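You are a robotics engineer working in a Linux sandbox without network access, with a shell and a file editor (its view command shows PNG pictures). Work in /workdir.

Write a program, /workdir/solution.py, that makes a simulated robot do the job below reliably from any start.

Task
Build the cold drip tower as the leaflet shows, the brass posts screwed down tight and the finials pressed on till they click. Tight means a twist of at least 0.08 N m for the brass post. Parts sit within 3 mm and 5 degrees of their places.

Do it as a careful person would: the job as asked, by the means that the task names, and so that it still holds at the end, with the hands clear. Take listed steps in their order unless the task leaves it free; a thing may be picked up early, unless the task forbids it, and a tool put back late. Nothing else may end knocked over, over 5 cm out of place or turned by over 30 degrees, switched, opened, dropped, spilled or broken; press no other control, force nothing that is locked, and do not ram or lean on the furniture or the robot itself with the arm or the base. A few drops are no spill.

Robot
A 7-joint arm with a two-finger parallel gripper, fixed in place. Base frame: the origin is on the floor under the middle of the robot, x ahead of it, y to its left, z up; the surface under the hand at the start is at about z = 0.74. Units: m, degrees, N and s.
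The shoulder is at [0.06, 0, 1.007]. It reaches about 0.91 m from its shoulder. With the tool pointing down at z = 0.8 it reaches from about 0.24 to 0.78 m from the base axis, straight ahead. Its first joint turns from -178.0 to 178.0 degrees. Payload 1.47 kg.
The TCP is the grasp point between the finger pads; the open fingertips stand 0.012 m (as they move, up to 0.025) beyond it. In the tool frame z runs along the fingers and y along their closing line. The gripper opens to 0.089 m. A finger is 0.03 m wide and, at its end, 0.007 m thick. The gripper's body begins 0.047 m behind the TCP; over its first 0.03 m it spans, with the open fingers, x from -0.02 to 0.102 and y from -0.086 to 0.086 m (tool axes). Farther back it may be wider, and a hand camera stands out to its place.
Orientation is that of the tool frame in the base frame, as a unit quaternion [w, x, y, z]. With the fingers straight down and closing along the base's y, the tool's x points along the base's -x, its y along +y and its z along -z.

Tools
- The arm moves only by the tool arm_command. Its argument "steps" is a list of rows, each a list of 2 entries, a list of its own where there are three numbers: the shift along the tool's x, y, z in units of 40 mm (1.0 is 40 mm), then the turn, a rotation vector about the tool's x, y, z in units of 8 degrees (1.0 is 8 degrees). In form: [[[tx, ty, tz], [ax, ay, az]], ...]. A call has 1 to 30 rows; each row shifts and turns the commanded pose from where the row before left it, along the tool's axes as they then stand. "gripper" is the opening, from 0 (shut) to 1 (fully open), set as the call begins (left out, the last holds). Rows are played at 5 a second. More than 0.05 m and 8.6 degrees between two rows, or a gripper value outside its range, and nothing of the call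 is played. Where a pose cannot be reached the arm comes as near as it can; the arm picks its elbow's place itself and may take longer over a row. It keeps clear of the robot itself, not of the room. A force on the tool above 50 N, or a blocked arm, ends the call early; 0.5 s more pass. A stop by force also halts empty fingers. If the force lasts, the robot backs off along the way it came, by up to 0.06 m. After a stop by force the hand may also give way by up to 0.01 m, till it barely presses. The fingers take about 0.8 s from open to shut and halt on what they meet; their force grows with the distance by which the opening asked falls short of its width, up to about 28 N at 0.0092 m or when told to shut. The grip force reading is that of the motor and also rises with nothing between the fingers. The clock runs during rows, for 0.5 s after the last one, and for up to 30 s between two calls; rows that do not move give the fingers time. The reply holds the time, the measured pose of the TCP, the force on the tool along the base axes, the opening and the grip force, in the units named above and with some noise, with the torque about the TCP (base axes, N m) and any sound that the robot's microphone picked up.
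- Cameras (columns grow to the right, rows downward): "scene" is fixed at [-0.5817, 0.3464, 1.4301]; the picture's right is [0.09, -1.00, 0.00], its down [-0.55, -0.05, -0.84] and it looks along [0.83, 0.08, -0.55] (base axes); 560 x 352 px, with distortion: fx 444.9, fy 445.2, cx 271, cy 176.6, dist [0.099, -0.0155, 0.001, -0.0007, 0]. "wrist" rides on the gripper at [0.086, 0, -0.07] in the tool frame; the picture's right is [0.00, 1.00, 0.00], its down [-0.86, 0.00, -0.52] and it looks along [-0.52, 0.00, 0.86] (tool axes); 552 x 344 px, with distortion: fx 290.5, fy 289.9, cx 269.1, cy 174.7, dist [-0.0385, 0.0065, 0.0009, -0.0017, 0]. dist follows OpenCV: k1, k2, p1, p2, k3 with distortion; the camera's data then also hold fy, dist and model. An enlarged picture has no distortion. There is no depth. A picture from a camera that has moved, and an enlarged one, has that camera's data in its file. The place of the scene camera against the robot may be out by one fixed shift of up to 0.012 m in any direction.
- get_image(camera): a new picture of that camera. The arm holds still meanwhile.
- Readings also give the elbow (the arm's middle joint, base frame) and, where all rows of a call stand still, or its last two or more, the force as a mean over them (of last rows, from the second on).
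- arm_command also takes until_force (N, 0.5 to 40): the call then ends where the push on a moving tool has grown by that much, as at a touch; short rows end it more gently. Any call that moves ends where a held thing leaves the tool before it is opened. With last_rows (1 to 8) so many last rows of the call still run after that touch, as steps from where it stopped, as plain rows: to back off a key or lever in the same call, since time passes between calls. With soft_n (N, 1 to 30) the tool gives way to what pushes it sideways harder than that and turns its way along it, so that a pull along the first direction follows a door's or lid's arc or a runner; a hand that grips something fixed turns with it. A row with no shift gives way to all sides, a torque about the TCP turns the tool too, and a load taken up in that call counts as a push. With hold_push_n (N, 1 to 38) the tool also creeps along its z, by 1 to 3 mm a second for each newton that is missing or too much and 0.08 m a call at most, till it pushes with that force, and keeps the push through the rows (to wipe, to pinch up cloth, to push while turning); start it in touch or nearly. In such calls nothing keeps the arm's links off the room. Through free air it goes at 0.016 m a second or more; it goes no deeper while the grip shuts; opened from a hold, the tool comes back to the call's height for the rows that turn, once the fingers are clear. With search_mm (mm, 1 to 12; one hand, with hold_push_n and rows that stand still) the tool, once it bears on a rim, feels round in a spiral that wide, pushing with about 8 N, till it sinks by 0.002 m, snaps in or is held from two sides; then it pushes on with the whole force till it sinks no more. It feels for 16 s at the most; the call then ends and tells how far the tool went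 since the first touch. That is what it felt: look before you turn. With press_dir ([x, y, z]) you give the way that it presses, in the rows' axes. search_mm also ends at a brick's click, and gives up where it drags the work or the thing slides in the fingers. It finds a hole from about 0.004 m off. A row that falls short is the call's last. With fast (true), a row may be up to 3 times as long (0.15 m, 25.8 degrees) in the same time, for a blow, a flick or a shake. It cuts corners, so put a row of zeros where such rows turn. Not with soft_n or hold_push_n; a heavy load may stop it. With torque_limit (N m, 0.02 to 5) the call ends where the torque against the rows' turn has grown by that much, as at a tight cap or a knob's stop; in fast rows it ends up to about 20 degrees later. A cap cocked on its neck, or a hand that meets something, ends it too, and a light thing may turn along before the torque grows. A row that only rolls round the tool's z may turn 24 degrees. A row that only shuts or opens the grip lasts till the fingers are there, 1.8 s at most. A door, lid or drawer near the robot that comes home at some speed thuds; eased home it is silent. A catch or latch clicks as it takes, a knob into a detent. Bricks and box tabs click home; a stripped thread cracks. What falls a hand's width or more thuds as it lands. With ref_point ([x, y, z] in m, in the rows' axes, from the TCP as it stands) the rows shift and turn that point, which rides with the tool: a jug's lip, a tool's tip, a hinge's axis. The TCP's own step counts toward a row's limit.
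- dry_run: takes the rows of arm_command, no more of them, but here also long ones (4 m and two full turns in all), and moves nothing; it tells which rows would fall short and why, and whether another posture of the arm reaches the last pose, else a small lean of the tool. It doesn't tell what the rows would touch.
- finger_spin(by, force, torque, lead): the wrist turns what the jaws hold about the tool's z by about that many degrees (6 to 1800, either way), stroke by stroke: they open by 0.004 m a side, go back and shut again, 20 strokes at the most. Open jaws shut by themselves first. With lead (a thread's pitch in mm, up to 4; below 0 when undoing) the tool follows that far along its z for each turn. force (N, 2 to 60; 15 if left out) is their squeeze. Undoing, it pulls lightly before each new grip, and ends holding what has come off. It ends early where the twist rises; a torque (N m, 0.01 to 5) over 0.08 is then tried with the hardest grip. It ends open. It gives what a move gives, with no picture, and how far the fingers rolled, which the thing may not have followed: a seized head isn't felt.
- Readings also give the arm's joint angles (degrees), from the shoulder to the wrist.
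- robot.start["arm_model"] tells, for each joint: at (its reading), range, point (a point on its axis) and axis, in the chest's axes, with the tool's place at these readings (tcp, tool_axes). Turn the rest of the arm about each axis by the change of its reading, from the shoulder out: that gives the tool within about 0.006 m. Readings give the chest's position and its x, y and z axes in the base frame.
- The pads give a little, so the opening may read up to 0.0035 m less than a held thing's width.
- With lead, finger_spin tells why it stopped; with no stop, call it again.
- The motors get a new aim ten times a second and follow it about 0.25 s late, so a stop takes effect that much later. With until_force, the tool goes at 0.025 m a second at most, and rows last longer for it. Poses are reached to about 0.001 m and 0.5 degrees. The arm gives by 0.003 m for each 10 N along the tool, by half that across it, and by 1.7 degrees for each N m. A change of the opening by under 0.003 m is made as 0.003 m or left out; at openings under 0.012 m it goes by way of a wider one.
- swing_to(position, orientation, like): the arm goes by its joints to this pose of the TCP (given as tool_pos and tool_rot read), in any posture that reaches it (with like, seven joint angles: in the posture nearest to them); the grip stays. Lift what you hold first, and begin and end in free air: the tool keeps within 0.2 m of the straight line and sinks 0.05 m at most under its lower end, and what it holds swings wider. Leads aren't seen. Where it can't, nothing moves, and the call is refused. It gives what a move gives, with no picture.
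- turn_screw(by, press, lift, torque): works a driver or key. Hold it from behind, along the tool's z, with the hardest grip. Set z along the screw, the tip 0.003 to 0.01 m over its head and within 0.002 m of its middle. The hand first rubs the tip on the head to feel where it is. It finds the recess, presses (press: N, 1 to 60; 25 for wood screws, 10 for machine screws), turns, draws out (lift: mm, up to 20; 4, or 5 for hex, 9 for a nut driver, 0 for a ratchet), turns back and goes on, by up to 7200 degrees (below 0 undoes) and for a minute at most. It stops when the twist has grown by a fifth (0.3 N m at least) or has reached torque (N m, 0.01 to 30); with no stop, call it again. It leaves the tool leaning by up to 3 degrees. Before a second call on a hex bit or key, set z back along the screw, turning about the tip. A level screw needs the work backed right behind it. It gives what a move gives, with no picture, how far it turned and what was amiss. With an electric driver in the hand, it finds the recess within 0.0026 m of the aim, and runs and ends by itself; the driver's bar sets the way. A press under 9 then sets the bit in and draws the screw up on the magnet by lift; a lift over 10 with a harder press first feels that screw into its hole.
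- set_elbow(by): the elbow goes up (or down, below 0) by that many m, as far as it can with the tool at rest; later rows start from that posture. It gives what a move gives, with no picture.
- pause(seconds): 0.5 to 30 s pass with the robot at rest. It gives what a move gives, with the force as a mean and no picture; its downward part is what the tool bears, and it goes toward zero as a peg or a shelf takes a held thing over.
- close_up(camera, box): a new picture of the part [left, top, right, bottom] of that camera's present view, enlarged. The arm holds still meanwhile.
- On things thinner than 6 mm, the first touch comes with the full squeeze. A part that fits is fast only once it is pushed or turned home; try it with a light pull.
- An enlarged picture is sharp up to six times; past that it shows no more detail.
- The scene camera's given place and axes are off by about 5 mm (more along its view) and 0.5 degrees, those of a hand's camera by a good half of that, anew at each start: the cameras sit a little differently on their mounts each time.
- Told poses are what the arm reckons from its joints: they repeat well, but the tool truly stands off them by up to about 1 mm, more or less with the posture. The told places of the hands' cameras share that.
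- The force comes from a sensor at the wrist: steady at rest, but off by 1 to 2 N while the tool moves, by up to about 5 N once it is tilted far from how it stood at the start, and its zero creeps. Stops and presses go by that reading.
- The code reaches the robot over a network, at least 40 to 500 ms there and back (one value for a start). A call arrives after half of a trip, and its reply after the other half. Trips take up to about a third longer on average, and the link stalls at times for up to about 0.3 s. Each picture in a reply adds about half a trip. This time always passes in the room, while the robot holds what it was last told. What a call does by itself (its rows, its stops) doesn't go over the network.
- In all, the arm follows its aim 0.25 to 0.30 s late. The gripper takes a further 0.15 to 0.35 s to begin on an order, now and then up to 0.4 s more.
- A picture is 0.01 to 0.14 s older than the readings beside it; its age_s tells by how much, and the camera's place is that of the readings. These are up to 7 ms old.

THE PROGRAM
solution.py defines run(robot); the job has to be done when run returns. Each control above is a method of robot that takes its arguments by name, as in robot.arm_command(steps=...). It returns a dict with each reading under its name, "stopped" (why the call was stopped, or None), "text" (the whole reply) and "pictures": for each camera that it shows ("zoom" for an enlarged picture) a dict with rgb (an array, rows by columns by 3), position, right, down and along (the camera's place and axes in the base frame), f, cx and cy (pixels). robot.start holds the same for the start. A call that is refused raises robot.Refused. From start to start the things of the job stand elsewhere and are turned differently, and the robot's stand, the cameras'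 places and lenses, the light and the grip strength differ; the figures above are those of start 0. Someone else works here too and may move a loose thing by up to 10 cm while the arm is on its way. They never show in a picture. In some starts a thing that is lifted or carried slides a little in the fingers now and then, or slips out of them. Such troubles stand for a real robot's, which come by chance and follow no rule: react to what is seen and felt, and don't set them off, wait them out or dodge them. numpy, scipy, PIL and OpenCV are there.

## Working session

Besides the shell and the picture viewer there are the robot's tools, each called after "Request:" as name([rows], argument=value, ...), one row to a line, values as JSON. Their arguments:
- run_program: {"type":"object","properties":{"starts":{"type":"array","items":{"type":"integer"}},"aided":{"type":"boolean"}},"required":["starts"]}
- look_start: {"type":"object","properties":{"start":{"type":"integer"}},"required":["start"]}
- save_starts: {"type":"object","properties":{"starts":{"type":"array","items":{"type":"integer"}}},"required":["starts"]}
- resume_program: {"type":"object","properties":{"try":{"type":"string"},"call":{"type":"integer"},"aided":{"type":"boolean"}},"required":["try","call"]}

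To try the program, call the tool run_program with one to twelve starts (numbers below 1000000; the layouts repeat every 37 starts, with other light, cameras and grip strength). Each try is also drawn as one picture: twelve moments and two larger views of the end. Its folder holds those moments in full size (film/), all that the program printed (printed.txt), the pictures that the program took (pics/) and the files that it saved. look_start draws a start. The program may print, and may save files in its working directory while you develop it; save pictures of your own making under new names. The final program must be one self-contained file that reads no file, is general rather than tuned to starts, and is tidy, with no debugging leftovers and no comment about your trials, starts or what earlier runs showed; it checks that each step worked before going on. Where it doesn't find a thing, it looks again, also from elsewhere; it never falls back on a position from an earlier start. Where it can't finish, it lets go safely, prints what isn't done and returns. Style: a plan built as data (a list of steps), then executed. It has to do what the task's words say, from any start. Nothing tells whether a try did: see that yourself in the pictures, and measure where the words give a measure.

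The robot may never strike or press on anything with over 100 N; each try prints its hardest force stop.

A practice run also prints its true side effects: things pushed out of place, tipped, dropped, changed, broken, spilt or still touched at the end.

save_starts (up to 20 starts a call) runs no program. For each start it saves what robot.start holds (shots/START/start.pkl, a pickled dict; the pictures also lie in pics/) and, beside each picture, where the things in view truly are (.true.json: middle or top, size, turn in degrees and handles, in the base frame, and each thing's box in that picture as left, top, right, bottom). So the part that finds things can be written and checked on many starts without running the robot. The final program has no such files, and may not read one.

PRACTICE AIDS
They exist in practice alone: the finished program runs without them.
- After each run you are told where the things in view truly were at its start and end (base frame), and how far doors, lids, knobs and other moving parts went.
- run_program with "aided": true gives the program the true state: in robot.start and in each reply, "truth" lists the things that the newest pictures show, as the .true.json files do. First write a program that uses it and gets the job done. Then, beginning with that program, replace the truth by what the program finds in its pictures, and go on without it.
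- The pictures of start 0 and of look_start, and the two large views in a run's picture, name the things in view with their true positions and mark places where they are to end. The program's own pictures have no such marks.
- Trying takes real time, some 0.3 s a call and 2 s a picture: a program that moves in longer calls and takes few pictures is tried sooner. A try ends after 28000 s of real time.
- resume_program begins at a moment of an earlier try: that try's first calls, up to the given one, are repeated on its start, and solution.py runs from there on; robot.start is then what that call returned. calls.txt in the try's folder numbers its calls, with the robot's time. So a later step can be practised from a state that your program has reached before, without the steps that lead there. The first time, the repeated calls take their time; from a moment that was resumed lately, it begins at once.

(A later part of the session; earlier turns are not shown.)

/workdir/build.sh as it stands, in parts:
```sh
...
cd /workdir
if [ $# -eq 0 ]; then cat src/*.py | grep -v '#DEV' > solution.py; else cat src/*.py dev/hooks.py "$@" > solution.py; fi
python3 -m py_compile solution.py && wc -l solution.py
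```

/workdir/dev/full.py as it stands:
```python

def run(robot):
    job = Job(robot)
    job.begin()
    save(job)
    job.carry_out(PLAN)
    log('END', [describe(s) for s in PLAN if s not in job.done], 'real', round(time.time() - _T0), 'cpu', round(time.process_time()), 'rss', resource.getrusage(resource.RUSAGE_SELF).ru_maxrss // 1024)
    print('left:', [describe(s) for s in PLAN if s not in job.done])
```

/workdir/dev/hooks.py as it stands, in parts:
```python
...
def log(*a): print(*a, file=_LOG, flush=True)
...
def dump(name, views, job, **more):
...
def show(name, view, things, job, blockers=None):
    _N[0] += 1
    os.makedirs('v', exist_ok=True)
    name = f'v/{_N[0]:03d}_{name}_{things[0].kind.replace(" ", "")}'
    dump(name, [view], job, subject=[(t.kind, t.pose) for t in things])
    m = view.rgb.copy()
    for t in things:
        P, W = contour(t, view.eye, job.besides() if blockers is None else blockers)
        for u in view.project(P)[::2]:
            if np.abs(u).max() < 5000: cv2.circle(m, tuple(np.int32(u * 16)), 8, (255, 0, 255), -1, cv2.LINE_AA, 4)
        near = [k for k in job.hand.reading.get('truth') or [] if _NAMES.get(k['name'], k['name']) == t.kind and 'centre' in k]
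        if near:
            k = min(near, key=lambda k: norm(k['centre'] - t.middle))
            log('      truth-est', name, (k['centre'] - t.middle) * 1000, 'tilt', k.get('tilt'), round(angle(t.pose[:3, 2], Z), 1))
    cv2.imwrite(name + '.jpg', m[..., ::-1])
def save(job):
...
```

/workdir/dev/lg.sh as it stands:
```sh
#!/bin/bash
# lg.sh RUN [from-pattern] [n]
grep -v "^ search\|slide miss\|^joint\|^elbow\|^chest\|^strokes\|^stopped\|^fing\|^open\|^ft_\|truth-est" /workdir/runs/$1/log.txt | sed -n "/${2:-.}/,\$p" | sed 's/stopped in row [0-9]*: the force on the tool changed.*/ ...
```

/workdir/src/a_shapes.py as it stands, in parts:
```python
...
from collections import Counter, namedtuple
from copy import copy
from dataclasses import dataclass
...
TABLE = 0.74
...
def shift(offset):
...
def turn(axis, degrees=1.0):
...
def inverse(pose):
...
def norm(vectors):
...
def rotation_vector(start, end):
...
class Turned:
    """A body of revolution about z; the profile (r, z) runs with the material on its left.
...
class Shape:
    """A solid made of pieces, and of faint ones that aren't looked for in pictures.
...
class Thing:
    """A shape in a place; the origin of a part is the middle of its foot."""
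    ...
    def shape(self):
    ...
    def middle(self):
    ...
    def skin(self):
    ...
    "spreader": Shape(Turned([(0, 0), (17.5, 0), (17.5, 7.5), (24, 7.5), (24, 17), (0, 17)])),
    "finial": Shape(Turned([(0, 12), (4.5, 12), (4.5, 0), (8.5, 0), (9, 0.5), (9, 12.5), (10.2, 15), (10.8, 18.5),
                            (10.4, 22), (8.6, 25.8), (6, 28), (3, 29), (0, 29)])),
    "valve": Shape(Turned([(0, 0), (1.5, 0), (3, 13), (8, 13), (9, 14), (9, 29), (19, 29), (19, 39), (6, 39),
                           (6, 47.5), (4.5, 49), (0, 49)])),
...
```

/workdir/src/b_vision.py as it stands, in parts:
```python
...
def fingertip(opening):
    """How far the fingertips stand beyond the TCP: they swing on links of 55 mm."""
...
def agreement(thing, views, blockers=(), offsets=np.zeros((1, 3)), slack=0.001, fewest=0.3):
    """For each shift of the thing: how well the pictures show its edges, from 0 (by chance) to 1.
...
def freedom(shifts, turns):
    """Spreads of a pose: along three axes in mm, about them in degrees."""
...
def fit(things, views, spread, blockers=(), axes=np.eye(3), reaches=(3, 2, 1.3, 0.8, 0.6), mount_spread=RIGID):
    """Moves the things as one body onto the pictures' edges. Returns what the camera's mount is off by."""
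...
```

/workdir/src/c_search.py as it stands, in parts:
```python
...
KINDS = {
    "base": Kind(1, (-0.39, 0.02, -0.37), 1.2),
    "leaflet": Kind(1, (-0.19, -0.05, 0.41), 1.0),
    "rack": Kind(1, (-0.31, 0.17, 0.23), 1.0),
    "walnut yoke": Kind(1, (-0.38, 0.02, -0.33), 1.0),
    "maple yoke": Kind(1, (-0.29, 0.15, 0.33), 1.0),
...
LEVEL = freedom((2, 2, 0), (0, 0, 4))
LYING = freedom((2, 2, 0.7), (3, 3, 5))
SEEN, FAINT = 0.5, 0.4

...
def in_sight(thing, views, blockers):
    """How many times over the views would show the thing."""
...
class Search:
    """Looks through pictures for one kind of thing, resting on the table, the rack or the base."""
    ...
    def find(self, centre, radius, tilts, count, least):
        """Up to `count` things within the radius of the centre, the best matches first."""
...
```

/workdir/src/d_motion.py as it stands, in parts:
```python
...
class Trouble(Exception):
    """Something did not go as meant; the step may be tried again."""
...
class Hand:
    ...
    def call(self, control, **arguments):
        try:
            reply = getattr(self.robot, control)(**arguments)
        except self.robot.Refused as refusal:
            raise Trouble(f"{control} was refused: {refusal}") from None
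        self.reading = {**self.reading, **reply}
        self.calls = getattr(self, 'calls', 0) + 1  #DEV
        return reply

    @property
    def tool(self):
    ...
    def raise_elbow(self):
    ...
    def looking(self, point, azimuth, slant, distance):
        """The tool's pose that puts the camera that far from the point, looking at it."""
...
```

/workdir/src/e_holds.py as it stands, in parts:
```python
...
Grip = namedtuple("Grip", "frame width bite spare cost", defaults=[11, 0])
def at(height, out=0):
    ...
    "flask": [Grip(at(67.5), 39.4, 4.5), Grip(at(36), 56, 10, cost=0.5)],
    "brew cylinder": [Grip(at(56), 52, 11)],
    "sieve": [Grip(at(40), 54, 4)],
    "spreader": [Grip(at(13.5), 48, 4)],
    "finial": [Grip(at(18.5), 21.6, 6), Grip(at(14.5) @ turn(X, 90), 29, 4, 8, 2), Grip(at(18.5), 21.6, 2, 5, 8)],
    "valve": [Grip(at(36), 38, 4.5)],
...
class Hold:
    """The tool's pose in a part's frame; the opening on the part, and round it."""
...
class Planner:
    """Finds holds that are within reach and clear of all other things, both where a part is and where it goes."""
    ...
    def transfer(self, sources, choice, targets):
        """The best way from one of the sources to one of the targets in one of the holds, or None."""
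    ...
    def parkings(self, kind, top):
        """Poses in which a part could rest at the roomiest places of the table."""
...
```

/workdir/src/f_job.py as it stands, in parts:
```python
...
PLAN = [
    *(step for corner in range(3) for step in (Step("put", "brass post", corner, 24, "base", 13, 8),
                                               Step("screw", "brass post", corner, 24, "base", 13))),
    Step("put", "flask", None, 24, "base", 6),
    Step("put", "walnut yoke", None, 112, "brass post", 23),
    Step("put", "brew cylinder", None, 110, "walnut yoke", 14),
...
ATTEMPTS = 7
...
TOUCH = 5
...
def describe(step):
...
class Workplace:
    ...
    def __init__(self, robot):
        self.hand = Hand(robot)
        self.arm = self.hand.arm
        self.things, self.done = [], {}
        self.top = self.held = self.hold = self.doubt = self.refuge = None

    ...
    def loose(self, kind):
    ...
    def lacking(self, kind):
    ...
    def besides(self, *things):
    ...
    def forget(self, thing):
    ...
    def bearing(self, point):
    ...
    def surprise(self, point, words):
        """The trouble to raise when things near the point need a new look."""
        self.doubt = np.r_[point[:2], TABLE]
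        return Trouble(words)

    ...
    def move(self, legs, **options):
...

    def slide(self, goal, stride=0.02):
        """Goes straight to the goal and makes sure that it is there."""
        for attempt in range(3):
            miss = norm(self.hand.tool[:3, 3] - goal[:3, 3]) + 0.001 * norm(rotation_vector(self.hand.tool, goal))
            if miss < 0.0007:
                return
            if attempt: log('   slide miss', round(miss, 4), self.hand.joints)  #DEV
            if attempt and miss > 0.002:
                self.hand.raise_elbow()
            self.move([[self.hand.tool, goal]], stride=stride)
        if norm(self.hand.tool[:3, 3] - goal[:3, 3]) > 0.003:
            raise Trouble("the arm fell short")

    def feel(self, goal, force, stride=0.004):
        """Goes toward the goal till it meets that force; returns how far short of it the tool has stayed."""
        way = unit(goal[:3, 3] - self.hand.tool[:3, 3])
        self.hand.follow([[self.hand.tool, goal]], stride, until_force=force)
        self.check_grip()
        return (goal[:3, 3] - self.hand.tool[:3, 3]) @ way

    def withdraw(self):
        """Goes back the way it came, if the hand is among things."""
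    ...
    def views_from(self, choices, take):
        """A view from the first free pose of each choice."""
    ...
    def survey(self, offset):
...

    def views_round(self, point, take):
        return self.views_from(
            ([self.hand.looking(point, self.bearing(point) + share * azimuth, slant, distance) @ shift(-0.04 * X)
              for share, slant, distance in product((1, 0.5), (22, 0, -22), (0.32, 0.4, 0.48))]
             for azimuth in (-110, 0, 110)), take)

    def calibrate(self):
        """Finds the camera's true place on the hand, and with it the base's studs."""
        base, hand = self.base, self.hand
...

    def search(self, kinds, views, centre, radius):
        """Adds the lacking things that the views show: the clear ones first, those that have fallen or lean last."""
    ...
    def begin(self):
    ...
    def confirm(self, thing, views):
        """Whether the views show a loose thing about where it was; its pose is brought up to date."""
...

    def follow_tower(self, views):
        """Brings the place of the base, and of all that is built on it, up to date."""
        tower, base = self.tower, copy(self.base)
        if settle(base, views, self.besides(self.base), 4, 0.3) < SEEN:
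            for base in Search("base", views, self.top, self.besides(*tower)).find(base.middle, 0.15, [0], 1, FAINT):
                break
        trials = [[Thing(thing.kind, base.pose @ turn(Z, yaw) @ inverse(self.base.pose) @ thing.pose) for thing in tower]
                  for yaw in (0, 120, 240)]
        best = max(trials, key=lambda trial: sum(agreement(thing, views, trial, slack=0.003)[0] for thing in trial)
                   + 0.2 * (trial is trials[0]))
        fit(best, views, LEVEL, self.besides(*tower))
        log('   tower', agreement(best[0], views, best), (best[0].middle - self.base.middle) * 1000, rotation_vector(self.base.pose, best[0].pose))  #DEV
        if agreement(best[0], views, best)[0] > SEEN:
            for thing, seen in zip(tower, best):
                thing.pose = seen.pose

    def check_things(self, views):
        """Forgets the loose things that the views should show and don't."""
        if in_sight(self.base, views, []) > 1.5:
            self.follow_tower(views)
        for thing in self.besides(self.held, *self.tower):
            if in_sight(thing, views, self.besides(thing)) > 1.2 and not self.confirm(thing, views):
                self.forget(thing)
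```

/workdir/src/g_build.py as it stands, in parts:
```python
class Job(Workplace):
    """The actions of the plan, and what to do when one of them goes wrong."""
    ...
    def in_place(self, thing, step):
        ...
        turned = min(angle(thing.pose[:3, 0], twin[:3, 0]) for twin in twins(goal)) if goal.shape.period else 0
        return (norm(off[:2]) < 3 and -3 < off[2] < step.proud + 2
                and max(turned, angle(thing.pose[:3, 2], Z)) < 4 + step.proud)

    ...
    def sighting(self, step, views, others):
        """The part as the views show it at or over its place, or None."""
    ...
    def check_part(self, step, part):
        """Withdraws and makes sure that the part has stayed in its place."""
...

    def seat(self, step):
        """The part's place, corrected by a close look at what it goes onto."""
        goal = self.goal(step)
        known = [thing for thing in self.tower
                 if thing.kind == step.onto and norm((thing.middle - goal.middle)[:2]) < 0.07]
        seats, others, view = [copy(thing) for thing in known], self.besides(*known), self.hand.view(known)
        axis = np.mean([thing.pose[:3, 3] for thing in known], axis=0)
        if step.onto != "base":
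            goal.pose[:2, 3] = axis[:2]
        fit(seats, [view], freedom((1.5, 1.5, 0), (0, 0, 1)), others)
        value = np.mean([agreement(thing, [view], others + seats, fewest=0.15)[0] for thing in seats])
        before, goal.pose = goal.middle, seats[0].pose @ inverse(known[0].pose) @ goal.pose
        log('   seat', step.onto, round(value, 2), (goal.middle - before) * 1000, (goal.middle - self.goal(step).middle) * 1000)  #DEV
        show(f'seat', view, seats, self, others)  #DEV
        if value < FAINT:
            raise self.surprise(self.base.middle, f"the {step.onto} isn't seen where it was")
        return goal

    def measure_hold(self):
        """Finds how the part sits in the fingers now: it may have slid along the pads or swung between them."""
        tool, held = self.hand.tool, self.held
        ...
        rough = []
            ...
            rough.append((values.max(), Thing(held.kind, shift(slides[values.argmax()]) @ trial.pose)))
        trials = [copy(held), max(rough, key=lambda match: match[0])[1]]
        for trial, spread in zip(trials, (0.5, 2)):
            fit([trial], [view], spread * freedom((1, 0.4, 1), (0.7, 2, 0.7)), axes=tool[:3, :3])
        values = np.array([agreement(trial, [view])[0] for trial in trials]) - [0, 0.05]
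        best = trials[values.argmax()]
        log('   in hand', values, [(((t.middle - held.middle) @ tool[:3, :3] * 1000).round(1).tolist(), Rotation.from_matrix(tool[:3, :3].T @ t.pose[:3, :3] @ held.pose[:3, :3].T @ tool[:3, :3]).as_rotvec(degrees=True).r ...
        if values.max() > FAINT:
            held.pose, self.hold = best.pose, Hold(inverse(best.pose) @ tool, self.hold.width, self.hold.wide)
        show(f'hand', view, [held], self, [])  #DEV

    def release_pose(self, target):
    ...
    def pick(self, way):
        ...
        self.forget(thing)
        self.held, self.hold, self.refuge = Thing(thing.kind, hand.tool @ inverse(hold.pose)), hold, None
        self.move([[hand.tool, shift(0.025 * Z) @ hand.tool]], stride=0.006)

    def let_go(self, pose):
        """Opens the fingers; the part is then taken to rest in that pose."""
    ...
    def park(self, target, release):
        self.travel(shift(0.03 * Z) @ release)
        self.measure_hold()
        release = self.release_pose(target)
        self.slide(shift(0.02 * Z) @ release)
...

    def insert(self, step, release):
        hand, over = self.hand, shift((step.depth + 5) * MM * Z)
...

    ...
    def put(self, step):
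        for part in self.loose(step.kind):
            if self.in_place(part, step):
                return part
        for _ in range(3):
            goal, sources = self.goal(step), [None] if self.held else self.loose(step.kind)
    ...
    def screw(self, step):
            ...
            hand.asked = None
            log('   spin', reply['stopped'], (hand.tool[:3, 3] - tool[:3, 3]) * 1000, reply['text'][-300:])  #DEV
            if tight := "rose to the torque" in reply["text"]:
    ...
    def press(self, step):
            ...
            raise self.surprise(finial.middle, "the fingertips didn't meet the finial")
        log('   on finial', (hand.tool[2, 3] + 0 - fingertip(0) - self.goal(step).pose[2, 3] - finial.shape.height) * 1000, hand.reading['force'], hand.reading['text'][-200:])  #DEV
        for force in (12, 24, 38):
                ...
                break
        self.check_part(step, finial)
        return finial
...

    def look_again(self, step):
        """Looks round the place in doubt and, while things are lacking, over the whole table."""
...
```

View /tmp/m.png

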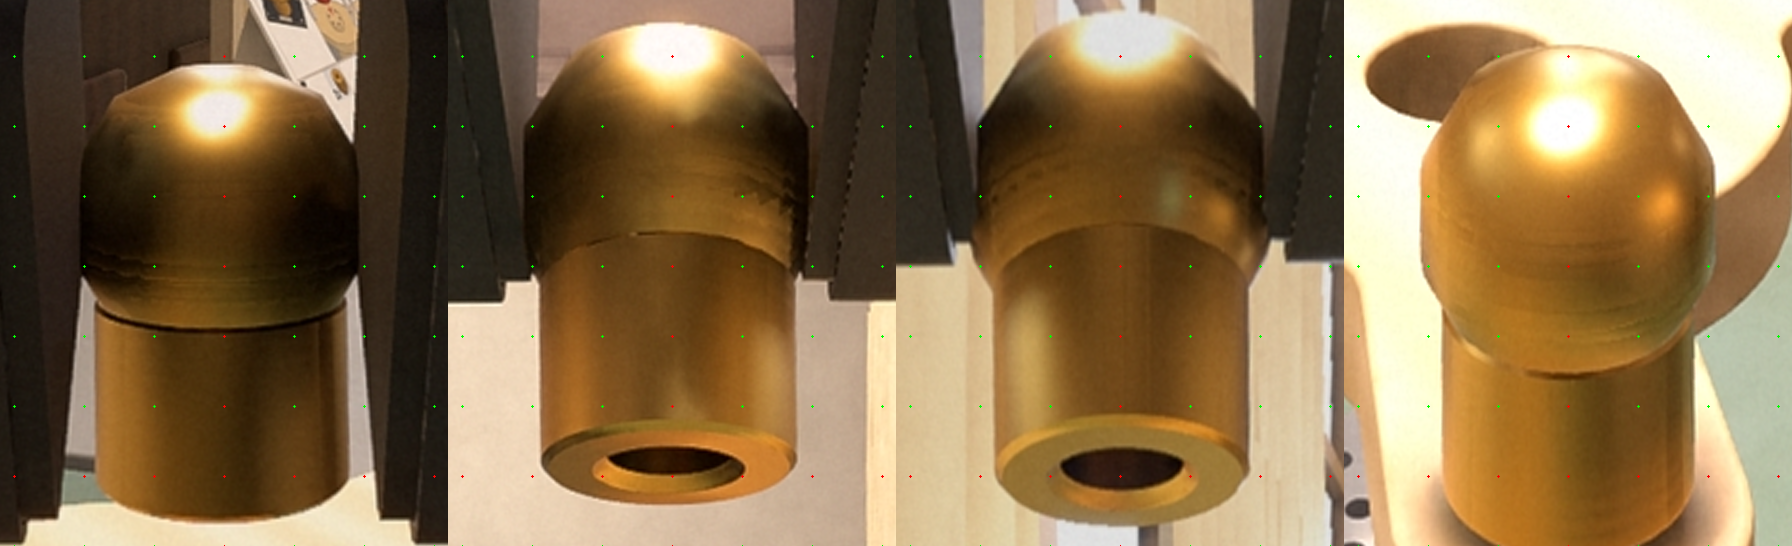

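```bash
cd /workdir && python3 - <<'E'
def sub(p,a,b,n=1):
    s=open(p).read(); assert s.count(a)>=1,(p,a); open(p,'w').write(s.replace(a,b))
def between(p,a,b,new):
    s=open(p).read(); i=s.index(a); j=s.index(b,i) if b else len(s); open(p,'w').write(s[:i]+new+s[j:])
between('src/a_shapes.py','    "finial": Shape(','    "valve": Shape','''    "finial": Shape(Turned([(0, 12), (4.3, 12), (4.3, 1.2), (5.5, 0), (8.5, 0), (9, 0.5), (9, 12.5), (8.5, 12.5),
                            (10.5, 16.5), (10.5, 22), (8, 27), (3.5, 29), (0, 29)])),
''')
sub('src/e_holds.py','Grip(at(18.5), 21.6, 6)','Grip(at(19), 21, 6)')
sub('src/e_holds.py','Grip(at(18.5), 21.6, 2, 5, 8)','Grip(at(19), 21, 2, 5.5, 8)')
sub('src/e_holds.py','Grip(at(56), 52, 11)','Grip(at(56), 53, 11)')
sub('src/d_motion.py','''        self.calls = getattr(self, 'calls', 0) + 1  #DEV
''','''        self.calls = getattr(self, 'calls', 0) + 1  #DEV
        if 'heard' in reply['text']: log('   HEARD', reply.get('heard'), control)  #DEV
''')
p='src/f_job.py'
between(p,'    def slide(','    def feel(','''    def slide(self, goal, stride=0.02):
        """Goes straight to the goal and makes sure that it is there."""
        for enough in (0.0005, 0.0008, 0.002, 0.003):
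            miss = max(norm(self.hand.tool[:3, 3] - goal[:3, 3]), 0.001 * norm(rotation_vector(self.hand.tool, goal)))
            if miss < enough:
                return
            if enough > 0.001:
                log('   slide miss', round(miss, 4), self.hand.joints)  #DEV
                self.hand.raise_elbow()
            self.move([[self.hand.tool, goal]], stride=stride)
        raise Trouble("the arm fell short")

''')
between(p,'    def views_round(','    def calibrate(','''    def views_round(self, point, slants, take):
        return self.views_from(
            ([self.hand.looking(point, self.bearing(point) + share * azimuth, slant, distance) @ shift(-0.04 * X)
              for share, slant, distance in product((1, 1.4, 0.5), slants, (0.32, 0.4, 0.48))]
             for azimuth in (-110, 0, 110)), take)

''')
between(p,'    def follow_tower(',None,'''    def follow_tower(self, views):
        """Brings the place of the base, and of all that is built on it, up to date."""
        tower, others = self.tower, self.besides(*self.tower)

        def moved(pose):
            return [Thing(thing.kind, pose @ inverse(tower[0].pose) @ thing.pose) for thing in tower]

        def likeness(pose):
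            parts = moved(pose)[:4]
            return (np.mean([agreement(part, views, parts, slack=0.002)[0] for part in parts])
                    - 1e-4 * norm(rotation_vector(tower[0].pose, pose)))

        trial = moved(tower[0].pose)
        fit(trial, views, LEVEL, others)
        if likeness(trial[0].pose) < SEEN:
            for base in Search("base", views, self.top, others).find(tower[0].middle, 0.15, [0], 1, FAINT):
                trial = moved(max((base.pose @ turn(Z, yaw) for yaw in range(0, 360, 3)), key=likeness))
                fit(trial, views, LEVEL, others)
        log('   tower', round(likeness(trial[0].pose), 2), (trial[0].middle - self.base.middle) * 1000, rotation_vector(self.base.pose, trial[0].pose))  #DEV
        if likeness(trial[0].pose) > SEEN:
            for thing, seen in zip(tower, trial):
                thing.pose = seen.pose

    def check_things(self, views):
        """Forgets the things that the views should show and don't."""
        if in_sight(self.base, views, []) > 1.5:
            self.follow_tower(views)
        for thing in self.besides(self.held, self.base):
            if in_sight(thing, views, self.besides(thing)) > 1.2:
                if thing in self.done.values():
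                    there = agreement(thing, views, self.things, slack=0.002)[0] > GONE
                    log('   built', thing.kind, agreement(thing, views, self.things, slack=0.002))  #DEV
                else:
                    there = self.confirm(thing, views)
                if not there:
                    self.forget(thing)
''')
sub(p,'''        self.things, self.done = [], {}
''','''        self.things, self.done, self.faults = [], {}, 0
''')
sub('src/c_search.py','SEEN, FAINT = 0.5, 0.4','SEEN, FAINT, GONE = 0.5, 0.4, 0.12')
p='src/g_build.py'
sub(p,'-3 < off[2] < step.proud + 2','-3.5 < off[2] < step.proud + 3')
between(p,'    def seat(','    def measure_hold','''    def seat(self, step):
        """The part's place, corrected by a close look at the tower there."""
        goal, tower = self.goal(step), self.tower
        under = [thing for thing in tower if thing.kind == step.onto and norm((thing.middle - goal.middle)[:2]) < 0.02]
        for thing in under:
            goal.pose[:2, 3] = (goal.pose[:2, 3] + thing.pose[:2, 3]) / 2
        view = self.hand.view([goal], 0.025)
        seen = [copy(thing) for thing in tower]
        others = self.besides(*tower)
        fit(seen, [view], freedom((1.5, 1.5, 0), (0, 0, 0.7)), others)
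        values = [agreement(thing, [view], others + seen, fewest=0.2)[0] for thing in seen]
        goal.pose = seen[0].pose @ inverse(tower[0].pose) @ goal.pose
        log('   seat', np.sort(values)[:-4:-1], (goal.middle - self.goal(step).middle) * 1000)  #DEV
        show('seat', view, seen, self, others + seen)  #DEV
        if max(values) < SEEN:
            raise self.surprise(self.base.middle, "the tower isn't seen where it was")
        return goal

''')
sub(p,'''        trials = [copy(held), max(rough, key=lambda match: match[0])[1]]
        for trial, spread in zip(trials, (0.5, 2)):
            fit([trial], [view], spread * freedom((1, 0.4, 1), (0.7, 2, 0.7)), axes=tool[:3, :3])
        values = np.array([agreement(trial, [view])[0] for trial in trials]) - [0, 0.05]
''','''        trials = [copy(held), max(rough, key=lambda match: match[0])[1]]
        for trial, spread in zip(trials, (0.6, 2)):
            fit([trial], [view], spread * freedom((1, 0.4, 1), (1, 2, 1)), axes=tool[:3, :3])
        values = np.array([agreement(trial, [view])[0] - 10 * norm(trial.middle - held.middle)
                           - 0.003 * norm(rotation_vector(trial.pose, held.pose)) for trial in trials]) - [0, 0.02]
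''')
sub(p,'''        if values.max() > FAINT:
            held.pose, self.hold = best.pose, Hold(inverse(best.pose) @ tool, self.hold.width, self.hold.wide)
        show(f'hand', view, [held], self, [])  #DEV
''','''        show('hand', view, [best], self, [])  #DEV
        if found := agreement(best, [view])[0] > FAINT:
            held.pose, self.hold = best.pose, Hold(inverse(best.pose) @ tool, self.hold.width, self.hold.wide)
        return found
''')
sub(p,'''"""Finds how the part sits in the fingers now: it may have slid along the pads or swung between them."""''','''"""Whether the part is seen in the fingers; it may have slid along the pads or swung between them."""''')
sub(p,'''            self.measure_hold()
            goal, planned''','''            if not self.measure_hold():
                raise Trouble(f"the {step.kind} isn't seen clearly in the fingers")
            goal, planned''')
sub(p,"hold, None\n","hold, None\n        self.faults = 0\n")
sub(p,'''    def insert(self''','''    def set_aside(self):
        """Lays what is held on a free part of the table: at rest if the hold allows it, else as it is held."""
        planner, held = Planner(self.arm, self.things), self.held
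        places = planner.parkings(held.kind, self.top)
        lowest = np.r_[held.middle[:2], held.skin[:, 2].min()]
        as_held = [Thing(held.kind, shift(np.r_[place.middle[:2], TABLE + rise] - lowest) @ held.pose)
                   for place in places[:1] + places[-1:] for rise in (0, 0.005)]
        way = planner.transfer([None], [self.hold], places) or planner.transfer([None], [self.hold], as_held)
        if not way:
            raise Trouble(f"there is no room to lay the {held.kind} down")
        self.park(way.target, way.release)

    def insert(self''')
sub(p,'''        for part in self.loose(step.kind):
            if self.in_place(part, step):
                return part
''','''        if self.held and (self.faults > 1 or self.held.kind != step.kind):
            self.set_aside()
        for part in self.loose(step.kind):
            if self.in_place(part, step):
                return part
''')
between(p,"        log('   on finial'","        self.check_part(step, finial)",'''        log('   on finial', round((hand.tool[2, 3] - fingertip(0) - self.goal(step).pose[2, 3] - finial.shape.height) * 1000, 1))  #DEV
        for push in ({"steps": [hand.STILL] * 8, "hold_push_n": 24}, {"steps": [hand.STILL] * 8, "hold_push_n": 38},
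                     {"steps": [[[0, 0, 0.025], [0, 0, 0]]] * 2 + [hand.STILL] * 3}):
            reply = hand.call("arm_command", **push)
            log('   pressed', round((hand.tool[2, 3] - fingertip(0) - self.goal(step).pose[2, 3] - finial.shape.height) * 1000, 1), hand.reading['force'])  #DEV
            if norm(reply["force"]) < 12:
                raise self.surprise(finial.middle, "the fingertips slid off the finial")
            if "snap" in reply["text"]:
                break
''')
between(p,'    def look_again(',None,'''    def take_stock(self, step, views, centre, radius):
        """Brings all that the views show up to date; the step's part is looked for at its place first."""
        self.check_things(views)
        goal = self.goal(step)
        if in_sight(goal, views, []) > 1.2:
            for thing in self.things[:]:
                if thing.kind == step.kind and norm(thing.middle - goal.middle) < 0.04:
                    self.forget(thing)
            if self.lacking(step.kind) and (part := self.sighting(step, views, self.things)):
                self.things.append(part)
        self.search(KINDS, views, centre, radius)
        dump(f'again{self.hand.calls}', views, self)  #DEV

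    def look_again(self, step):
        """Looks round the place in doubt and, if the step's part isn't found there, over the whole table."""
        centre, self.doubt = self.doubt, None
        self.take_stock(step, self.views_round(centre, (22, 0, -22), self.wide_view), centre, 0.25)
        if self.lacking(step.kind):
            self.surveys += 1
            self.take_stock(step, self.survey(7 * (self.surveys % 3 - 1)), self.arm.foot, 0.95)

    def inspect(self):
        """Looks at the finished tower; a part that has left its place counts as not put."""
        views = self.views_round(self.base.middle + 0.16 * Z, (50, 35, 20), lambda: self.hand.view(self.tower))
        dump('final', views, self)  #DEV
        self.check_things(views)

    def carry_out(self, plan):
        attempts = Counter()
        while step := next((step for step in plan if step not in self.done), None):
            attempts[step] += 1
            if attempts[step] > ATTEMPTS:
                return
            log('STEP', describe(step), 't', self.hand.reading['t'], 'real', round(time.time() - _T0), 'calls', self.hand.calls)  #DEV
            try:
                self.withdraw()
                if self.doubt is not None:
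                    self.look_again(step)
                if all(earlier in self.done for earlier in plan[:plan.index(step)]):
                    self.done[step] = getattr(self, step.action)(step)
                if len(self.done) == len(plan):
                    self.inspect()
            except Trouble as trouble:
                print(f"Trying to {describe(step)}: {trouble}.")
                log('TROUBLE', trouble)  #DEV
                self.faults += 1
            save(self)  #DEV

    def stand_clear(self):
        """Lets go of what is held, on the table or else on what is below, and takes the hand away."""
        with suppress(Trouble):
            if self.held:
                self.set_aside()
        with suppress(Trouble):
            if self.held:
                self.feel(shift((TABLE - self.hand.tool[2, 3]) * Z) @ self.hand.tool, TOUCH)
                self.let_go(self.held.pose)
            self.withdraw()
''')
sub('src/f_job.py','self.things, self.done, self.faults = [], {}, 0','self.things, self.done = [], {}\n        self.faults = self.surveys = 0')
sub('src/a_shapes.py','from copy import copy','from contextlib import suppress\nfrom copy import copy')
sub('src/f_job.py','self.doubt = np.r_[point[:2], TABLE]','self.doubt = np.r_[point[:2], TABLE]')
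open('src/h_run.py','w').write('''

def run(robot):
    job = Job(robot)
    try:
        job.begin()
        save(job)  #DEV
        job.carry_out(PLAN)
    except Trouble as trouble:
        print(f"Can't begin: {trouble}.")
    job.stand_clear()
    left = [describe(step) for step in PLAN if step not in job.done]
    print(f"Not done: {'; '.join(left)}." if left else "The tower is built.")
    log('END', left[:1], 'real', round(time.time() - _T0), 'cpu', round(time.process_time()), 'rss', resource.getrusage(resource.RUSAGE_SELF).ru_maxrss // 1024)  #DEV
''')
sub('dev/hooks.py',"        if near:\n","        if near and name.count('seat') == 0:\n")
sub('src/g_build.py',"(hand.tool[:3, 3] - tool[:3, 3]) * 1000, reply['text'][-300:])","(hand.tool[:3, 3] - tool[:3, 3]) * 1000, reply.get('fingers rolled'))")
E
echo > dev/none.py; ./build.sh dev/none.py
```

```text
1704 solution.py
```

Request:
run_program(starts=[0,3,5,6,7,11], aided=true)

```text
start 0: the program ran to its end; ended at 2290 s after 1363 calls; force stops 0; side effects: tower valve on the floor; picture: runs/015_start0/film.png
truly, at the start (base frame, m): black post middle [0.144, 0.683, 0.816], turned -39.0 degrees; black post middle [0.199, 0.639, 0.816], turned -39.0 degrees; black post middle [0.253, 0.595, 0.816], turned -39.0 degrees; walnut yoke middle [0.57, 0.306, 0.746], turned -31.0 degrees; maple yoke middle [0.764, 0.1, 0.746], turned -36.0 degrees; amber flask middle [0.562, 0.065, 0.776], turned -99.0 degrees; brew cylinder middle [0.412, 0.129, 0.774], turned 85.0 degrees; steel sieve middle [0.443, 0.232, 0.761], turned 5.0 degrees; china spreader middle [0.293, 0.231, 0.748], turned -95.0 degrees; drip valve middle [0.174, 0.32, 0.764], turned 13.0 degrees; water cylinder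 middle [-0.033, 0.657, 0.774], turned -159.0 degrees; walnut lid middle [0.005, 0.508, 0.754], turned -109.0 degrees; brass post middle [0.103, 0.632, 0.807], turned -39.0 degrees; brass finial middle [0.209, 0.763, 0.75], turned -90.0 degrees; brass post middle [0.158, 0.588, 0.807], turned -39.0 degrees; brass finial middle [0.188, 0.425, 0.75], turned -136.0 degrees
truly, at the end (base frame, m): black post middle [0.37, 0.308, 0.928], turned -75.0 degrees; black post middle [0.294, 0.384, 0.928], turned -67.0 degrees; black post middle [0.398, 0.412, 0.928], turned -51.0 degrees; walnut yoke middle [0.338, 0.371, 0.858], turned 76.0 degrees; maple yoke middle [0.365, 0.379, 0.975], turned -45.0 degrees; amber flask middle [0.353, 0.367, 0.8], turned -60.0 degrees; brew cylinder middle [0.353, 0.367, 0.884], turned 119.0 degrees; steel sieve middle [0.353, 0.367, 0.906], turned 24.0 degrees; china spreader middle [0.353, 0.367, 0.928], turned -47.0 degrees; drip valve middle [-0.123, -0.599, 0.019], turned -76.0 degrees; water cylinder middle [-0.033, 0.657, 0.774], turned -159.0 degrees; walnut lid middle [0.005, 0.508, 0.754], turned -109.0 degrees; brass post middle [0.37, 0.308, 0.82], turned -68.0 degrees; brass finial middle [0.37, 0.308, 0.996], turned -34.0 degrees; brass post middle [0.398, 0.412, 0.82], turned -58.0 degrees; brass finial middle [0.398, 0.412, 0.996], turned -41.0 degrees
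Trying to put the black post at corner 3: the black post didn't go home.
Trying to put the maple yoke: the fingers didn't close on the maple yoke as meant.
Trying to put the finial at corner 3: the finial slipped out of the fingers.
Trying to put the valve: the valve slipped out of the fingers.
Trying to put the valve: no valve is found.
Trying to put the valve: no valve is found.
Trying to put the valve: no valve is found.
Trying to put the valve: no valve is found.
Trying to put the valve: no valve is found.
Trying to put the valve: no valve is found.
Not done: put the valve; put the water cylinder; put the lid.

start 3: the program ran to its end; ended at 1720 s after 781 calls; force stops 0; side effects: none; picture: runs/015_start3/film.png
truly, at the start (base frame, m): black post middle [0.272, 0.617, 0.816], turned -41.0 degrees; black post middle [0.325, 0.571, 0.816], turned -41.0 degrees; black post middle [0.377, 0.525, 0.816], turned -41.0 degrees; walnut yoke middle [0.669, 0.153, 0.746], turned 143.0 degrees; maple yoke middle [0.799, -0.021, 0.746], turned -170.0 degrees; amber flask middle [0.626, 0.316, 0.776], turned -100.0 degrees; brew cylinder middle [0.516, 0.114, 0.774], turned -110.0 degrees; steel sieve middle [0.6, -0.068, 0.761], turned 60.0 degrees; china spreader middle [0.305, 0.192, 0.748], turned 142.0 degrees; drip valve middle [0.494, 0.475, 0.764], turned 79.0 degrees; water cylinder middle [0.358, 0.362, 0.774], turned 103.0 degrees; walnut lid middle [0.109, 0.628, 0.754], turned -8.0 degrees; brass post middle [0.229, 0.569, 0.807], turned -41.0 degrees; brass finial middle [0.426, 0.581, 0.75], turned 134.0 degrees; brass post middle [0.282, 0.522, 0.807], turned -41.0 degrees; brass finial middle [0.104, 0.446, 0.75],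 turned -152.0 degrees
truly, at the end (base frame, m): black post middle [0.476, 0.202, 0.928], turned -91.0 degrees; black post middle [0.502, 0.306, 0.928], turned -69.0 degrees; black post middle [0.398, 0.277, 0.928], turned -65.0 degrees; walnut yoke middle [0.463, 0.247, 0.858], turned -164.0 degrees; maple yoke middle [0.47, 0.273, 0.975], turned -45.0 degrees; amber flask middle [0.458, 0.263, 0.8], turned -111.0 degrees; brew cylinder middle [0.46, 0.263, 0.884], turned -79.0 degrees; steel sieve middle [0.46, 0.263, 0.906], turned 106.0 degrees; china spreader middle [0.46, 0.263, 0.928], turned 160.0 degrees; drip valve middle [0.459, 0.262, 0.976], turned 55.0 degrees; water cylinder middle [0.459, 0.263, 1.024], turned 118.0 degrees; walnut lid middle [0.459, 0.264, 1.066], turned -60.0 degrees; brass post middle [0.502, 0.306, 0.82], turned -71.0 degrees; brass finial middle [0.476, 0.202, 0.996], turned 127.0 degrees; brass post middle [0.476, 0.202, 0.82], turned -75.0 degrees; brass finial middle [0.398, 0.277, 0.996], turned 133.0 degrees
Trying to put the flask: the fingers didn't close on the flask as meant.
Trying to put the finial at corner 3: the finial isn't seen clearly in the fingers.
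Trying to put the finial at corner 3: the tower isn't seen where it was.
Trying to put the finial at corner 3: the finial didn't go home.
Trying to put the finial at corner 3: the finial didn't go home.
Trying to put the finial at corner 3: the finial slipped out of the fingers.
Trying to put the valve: the valve isn't seen where it was.
Trying to put the water cylinder: the water cylinder slipped out of the fingers.
Trying to put the lid: the lid isn't seen in its place.
The tower is built.

start 5: the program ran to its end; ended at 1115 s after 485 calls; force stops 0; side effects: none; picture: runs/015_start5/film.png
truly, at the start (base frame, m): black post middle [0.547, 0.342, 0.816], turned -95.0 degrees; black post middle [0.541, 0.273, 0.816], turned -95.0 degrees; black post middle [0.534, 0.203, 0.816], turned -95.0 degrees; walnut yoke middle [0.509, -0.249, 0.746], turned -60.0 degrees; amber flask middle [0.611, -0.007, 0.776], turned -160.0 degrees; brew cylinder middle [0.297, -0.322, 0.774], turned -99.0 degrees; steel sieve middle [0.408, -0.485, 0.761], turned 98.0 degrees; china spreader middle [0.298, -0.232, 0.748], turned 59.0 degrees; drip valve middle [0.262, -0.069, 0.764], turned 114.0 degrees; water cylinder middle [0.3, 0.317, 0.774], turned -32.0 degrees; walnut lid middle [0.334, 0.477, 0.754], turned -160.0 degrees; brass post middle [0.483, 0.348, 0.807], turned -95.0 degrees; brass finial middle [0.575, 0.126, 0.75], turned 114.0 degrees; brass post middle [0.476, 0.279, 0.807], turned -95.0 degrees; brass finial middle [0.513, 0.089, 0.75], turned 108.0 degrees; brass post middle [0.469, 0.209, 0.807], turned -95.0 degrees
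truly, at the end (base frame, m): black post middle [0.547, 0.342, 0.816], turned -95.0 degrees; black post middle [0.541, 0.273, 0.816], turned -95.0 degrees; black post middle [0.534, 0.203, 0.816], turned -95.0 degrees; walnut yoke middle [0.452, -0.026, 0.858], turned 30.0 degrees; maple yoke middle [0.623, -0.507, 0.746], turned -129.0 degrees; amber flask middle [0.459, -0.04, 0.8], turned -163.0 degrees; brew cylinder middle [0.46, -0.04, 0.884], turned -53.0 degrees; steel sieve middle [0.446, -0.17, 0.761], turned -142.0 degrees; china spreader middle [0.298, -0.232, 0.748], turned 59.0 degrees; drip valve middle [0.262, -0.069, 0.764], turned 114.0 degrees; water cylinder middle [0.3, 0.317, 0.774], turned -32.0 degrees; walnut lid middle [0.334, 0.477, 0.754], turned -160.0 degrees; brass post middle [0.43, -0.094, 0.82], turned -143.0 degrees; brass finial middle [0.575, 0.126, 0.75], turned 114.0 degrees; brass post middle [0.429, 0.014, 0.82], turned -117.0 degrees; brass finial middle [0.513, 0.089, 0.75], turned 108.0 degrees
Trying to put the brass post at corner 1: the brass post isn't seen clearly in the fingers.
Trying to put the brass post at corner 1: the brass post isn't seen clearly in the fingers.
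Trying to put the sieve: the sieve slipped out of the fingers.
Trying to put the sieve: the sieve isn't seen where it was.
Trying to put the sieve: the sieve isn't seen where it was.
Trying to put the sieve: the sieve isn't seen where it was.
Trying to put the sieve: the sieve isn't seen where it was.
Trying to put the sieve: the sieve isn't seen where it was.
Trying to put the sieve: the sieve isn't seen where it was.
Not done: put the sieve; put the spreader; put the black post at corner 1; put the black post at corner 2; put the black post at corner 3; put the maple yoke; put the finial at corner 1; press the finial at corner 1; put the finial at corner 2; press the finial at corner 2; put the finial at corner 3; press the finial at corner 3; put the valve; put the water cylinder; put the lid.

start 6: the program ran to its end; ended at 1331 s after 613 calls; force stops 0; side effects: none; picture: runs/015_start6/film.png
truly, at the start (base frame, m): black post middle [0.57, 0.28, 0.816], turned -90.0 degrees; black post middle [0.57, 0.21, 0.816], turned -90.0 degrees; black post middle [0.57, 0.14, 0.816], turned -90.0 degrees; walnut yoke middle [0.567, -0.281, 0.746], turned 148.0 degrees; maple yoke middle [0.463, -0.492, 0.746], turned 64.0 degrees; amber flask middle [0.328, -0.277, 0.776], turned -162.0 degrees; brew cylinder middle [0.291, -0.009, 0.774], turned 82.0 degrees; steel sieve middle [0.31, -0.188, 0.761], turned 104.0 degrees; china spreader middle [0.428, -0.264, 0.748], turned 16.0 degrees; drip valve middle [0.363, 0.187, 0.764], turned 83.0 degrees; water cylinder middle [0.318, 0.277, 0.774], turned 171.0 degrees; walnut lid middle [0.592, 0.385, 0.754], turned 97.0 degrees; brass post middle [0.505, 0.28, 0.807], turned -90.0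 degrees; brass finial middle [0.576, 0.07, 0.75], turned -89.0 degrees; brass post middle [0.505, 0.21, 0.807], turned -90.0 degrees; brass finial middle [0.657, 0.223, 0.75], turned 89.0 degrees
truly, at the end (base frame, m): black post middle [0.429, -0.144, 0.928], turned -141.0 degrees; black post middle [0.43, -0.036, 0.928], turned -128.0 degrees; black post middle [0.522, -0.09, 0.928], turned -111.0 degrees; walnut yoke middle [0.452, -0.103, 0.858], turned 150.0 degrees; maple yoke middle [0.452, -0.103, 0.975], turned 150.0 degrees; amber flask middle [0.46, -0.09, 0.8], turned -112.0 degrees; brew cylinder middle [0.46, -0.09, 0.884], turned 55.0 degrees; steel sieve middle [0.461, -0.09, 0.906], turned 76.0 degrees; china spreader middle [0.46, -0.09, 0.928], turned 42.0 degrees; drip valve middle [0.461, -0.09, 0.976], turned 33.0 degrees; water cylinder middle [0.461, -0.089, 1.024], turned 118.0 degrees; walnut lid middle [0.462, -0.09, 1.066], turned 55.0 degrees; brass post middle [0.429, -0.143, 0.82], turned -133.0 degrees; brass finial middle [0.43, -0.036, 0.996], turned 105.0 degrees; brass post middle [0.522, -0.09, 0.82], turned -113.0 degrees; brass finial middle [0.429, -0.144, 0.996], turned -146.0 degrees
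Trying to put the brew cylinder: the brew cylinder slipped out of the fingers.
Trying to put the finial at corner 3: the finial needs another hold.
Trying to put the lid: the lid isn't seen in its place.
The tower is built.

start 7: the program ran to its end; ended at 1272 s after 602 calls; force stops 0; side effects: none; picture: runs/015_start7/film.png
truly, at the start (base frame, m): black post middle [0.511, 0.239, 0.816], turned -87.0 degrees; black post middle [0.515, 0.169, 0.816], turned -87.0 degrees; black post middle [0.518, 0.1, 0.816], turned -87.0 degrees; walnut yoke middle [0.526, -0.332, 0.746], turned -70.0 degrees; maple yoke middle [0.526, -0.623, 0.746], turned 142.0 degrees; amber flask middle [0.258, -0.515, 0.776], turned 46.0 degrees; brew cylinder middle [0.351, -0.379, 0.774], turned 17.0 degrees; steel sieve middle [0.389, -0.458, 0.761], turned -94.0 degrees; china spreader middle [0.557, -0.479, 0.748], turned 163.0 degrees; drip valve middle [0.248, -0.236, 0.764], turned 109.0 degrees; water cylinder middle [0.283, 0.197, 0.774], turned -20.0 degrees; walnut lid middle [0.253, -0.083, 0.754], turned 146.0 degrees; brass post middle [0.446, 0.236, 0.807], turned -87.0 degrees; brass finial middle [0.565, 0.165, 0.75], turned 159.0 degrees; brass post middle [0.45, 0.167, 0.807], turned -87.0 degrees; brass finial middle [0.299, 0.307, 0.75], turned 95.0 degrees
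truly, at the end (base frame, m): black post middle [0.471, -0.14, 0.928], turned -136.0 degrees; black post middle [0.378, -0.086, 0.928], turned -118.0 degrees; black post middle [0.378, -0.194, 0.928], turned -129.0 degrees; walnut yoke middle [0.426, -0.141, 0.858], turned -90.0 degrees; maple yoke middle [0.425, -0.14, 0.975], turned -90.0 degrees; amber flask middle [0.409, -0.14, 0.8], turned 115.0 degrees; brew cylinder middle [0.411, -0.141, 0.884], turned 46.0 degrees; steel sieve middle [0.412, -0.141, 0.906], turned -63.0 degrees; china spreader middle [0.411, -0.14, 0.928], turned -174.0 degrees; drip valve middle [0.41, -0.14, 0.976], turned 138.0 degrees; water cylinder middle [0.411, -0.14, 1.024], turned -78.0 degrees; walnut lid middle [0.412, -0.141, 1.066], turned 174.0 degrees; brass post middle [0.471, -0.14, 0.82], turned -134.0 degrees; brass finial middle [0.378, -0.194, 0.996], turned -85.0 degrees; brass post middle [0.378, -0.086, 0.82], turned -115.0 degrees; brass finial middle [0.378, -0.086, 0.996], turned 85.0 degrees
Trying to put the lid: the lid isn't seen clearly in the fingers.
Trying to put the lid: the lid isn't seen clearly in the fingers.
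Trying to put the lid: the lid didn't go home.
Trying to put the lid: the lid didn't go home.
The tower is built.

start 11: the program ran to its end; ended at 741 s after 339 calls; force stops 0; side effects: none; picture: runs/015_start11/film.png
truly, at the start (base frame, m): black post middle [0.534, 0.345, 0.816], turned -73.0 degrees; black post middle [0.555, 0.278, 0.816], turned -73.0 degrees; black post middle [0.576, 0.211, 0.816], turned -73.0 degrees; walnut yoke middle [0.546, -0.217, 0.746], turned 3.0 degrees; maple yoke middle [0.566, -0.396, 0.746], turned 70.0 degrees; amber flask middle [0.552, -0.056, 0.776], turned 134.0 degrees; brew cylinder middle [0.255, -0.344, 0.774], turned 90.0 degrees; steel sieve middle [0.414, -0.169, 0.761], turned -103.0 degrees; china spreader middle [0.283, -0.251, 0.748], turned -111.0 degrees; drip valve middle [0.245, -0.001, 0.764], turned 110.0 degrees; water cylinder middle [0.327, 0.286, 0.774], turned -94.0 degrees; walnut lid middle [0.255, 0.487, 0.754], turned -33.0 degrees; brass post middle [0.472, 0.326, 0.807], turned -73.0 degrees; brass finial middle [0.36, 0.478, 0.75], turned 146.0 degrees; brass post middle [0.493, 0.259, 0.807], turned -73.0 degrees; brass finial middle [0.466, 0.372, 0.75], turned 150.0 degrees
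truly, at the end (base frame, m): black post middle [0.534, 0.345, 0.816], turned -73.0 degrees; black post middle [0.555, 0.278, 0.816], turned -73.0 degrees; black post middle [0.576, 0.211, 0.816], turned -73.0 degrees; walnut yoke middle [0.252, -0.453, 0.746], turned -30.0 degrees; maple yoke middle [0.566, -0.396, 0.746], turned 70.0 degrees; amber flask middle [0.411, 0.01, 0.8], turned 142.0 degrees; brew cylinder middle [0.255, -0.344, 0.774], turned 90.0 degrees; steel sieve middle [0.414, -0.169, 0.761], turned -103.0 degrees; china spreader middle [0.283, -0.251, 0.748], turned -111.0 degrees; drip valve middle [0.245, -0.001, 0.764], turned 110.0 degrees; water cylinder middle [0.327, 0.286, 0.774], turned -94.0 degrees; walnut lid middle [0.255, 0.487, 0.754], turned -33.0 degrees; brass post middle [0.379, 0.064, 0.82], turned -93.0 degrees; brass finial middle [0.36, 0.478, 0.75], turned 146.0 degrees; brass post middle [0.472, 0.01, 0.82], turned -94.0 degrees; brass finial middle [0.466, 0.372, 0.75], turned 150.0 degrees
Trying to put the walnut yoke: the walnut yoke isn't seen clearly in the fingers.
Trying to put the walnut yoke: the walnut yoke isn't seen clearly in the fingers.
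Trying to put the walnut yoke: the walnut yoke isn't seen clearly in the fingers.
Trying to put the walnut yoke: the walnut yoke isn't seen clearly in the fingers.
Trying to put the walnut yoke: the walnut yoke isn't seen where it was.
Trying to put the walnut yoke: the walnut yoke isn't seen clearly in the fingers.
Trying to put the walnut yoke: the walnut yoke isn't seen clearly in the fingers.
Not done: put the walnut yoke; put the brew cylinder; put the sieve; put the spreader; put the black post at corner 1; put the black post at corner 2; put the black post at corner 3; put the maple yoke; put the finial at corner 1; press the finial at corner 1; put the finial at corner 2; press the finial at corner 2; put the finial at corner 3; press the finial at corner 3; put the valve; put the water cylinder; put the lid.
```

```bash
cd /workdir && for n in 0 3 5 6; do echo "== $n"; dev/lg.sh 015_start$n . 2000 | grep -v "confirm\|built" | grep -B7 -A0 "slipped" | cut -c1-150; done | head -90
```

```text
== 0
 on finial 1.5
 HEARD snap arm_command
 pressed 0.1 [-0.7, -0.8, 24.0]
 sighting finial 0.81 [ 0.17 -0.34 0.8 ] 0.5
STEP put the finial at corner 3 t 1119.2 real 1079 calls 493
 way 16.73 to goal tilts [20, 90] 0.021
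 gripped 0.0207 0.021 [-0.2, -0.1, 0.0]
TROUBLE the finial slipped out of the fingers
--
 HEARD snap arm_command
 pressed 0.1 [-1.0, -0.5, 23.0]
 sighting finial 0.77 [-0.15 0.23 0.2 ] 0.3
STEP put the valve t 1244.8 real 1182 calls 556
 way 3.48 to goal tilts [0, 0] 0.038
 gripped 0.0372 0.038 [-0.1, -0.1, 0.0]
 HEARD thud arm_command
TROUBLE the valve slipped out of the fingers
== 3
 searched 8.5 [-0.01 0.28 8.51] [0.3, -1.2, 7.3] None
TROUBLE the finial didn't go home
STEP put the finial at corner 3 t 1295.8 real 1353 calls 566
 in hand [0.57 0.66] [([-0.2, 0.0, -0.1], [0.0, 0.2, 0.0]), ([-0.9, -0.3, -2.2], [0.0, -6.2, -0.0])]
 way 5.78 to goal tilts [40, 45] 0.021
 gripped 0.0198 0.021 [-0.4, -0.4, -0.3]
 HEARD thud arm_command
TROUBLE the finial slipped out of the fingers
--
 in hand [0.71 0.68] [([-0.1, 0.1, 0.1], [0.2, 0.8, 0.0]), ([-0.5, 0.2, 0.6], [0.1, 1.0, 0.0])]
 seat [0.8 0.78 0.73] [-0.08 -0.15 0. ]
 touch -0.3 [-0.87 0.04 -0.3 ] [-0.8, -0.7, 0.0] F
 sighting valve 0.72 [-0. 0.26 -1.26] 1.0
STEP put the water cylinder t 1544.7 real 1628 calls 681
 way 0.42 to goal tilts [15, 15] 0.058
 gripped 0.057 0.058 [-0.5, -0.2, -0.2]
TROUBLE the water cylinder slipped out of the fingers
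== 5
 seat [0.93 0.81 0.76] [-0.11 -0.01 -0. ]
 touch -0.2 [ 0.78 0.32 -0.18] [0.3, 0.6, 0.7] F
 sighting brew cylinder 0.72 [-0.22 0.04 -1.78] 0.6
STEP put the sieve t 771.8 real 786 calls 298
 way 1.35 to goal tilts [0, 0] 0.054
 gripped 0.0537 0.054 [0.3, 0.9, 0.0]
 HEARD thud arm_command
TROUBLE the sieve slipped out of the fingers
== 6
 in hand [0.48 0.46] [([-0.2, 0.0, -0.2], [-0.0, -0.1, -0.0]), ([-1.3, 0.2, 0.4], [-0.3, -0.4, -0.4])]
 seat [0.93 0.91 0.86] [ 0.08 -0.08 0. ]
 touch 0.3 [0.38 0.26 0.34] [-1.0, 0.3, 0.6] F
 sighting walnut yoke 0.64 [-0.05 -0.26 -0.05] 0.8
STEP put the brew cylinder t 635.6 real 669 calls 259
 way 1.89 to goal tilts [30, 30] 0.053
 gripped 0.054 0.053 [-0.5, 0.1, 0.2]
TROUBLE the brew cylinder slipped out of the fingers
```

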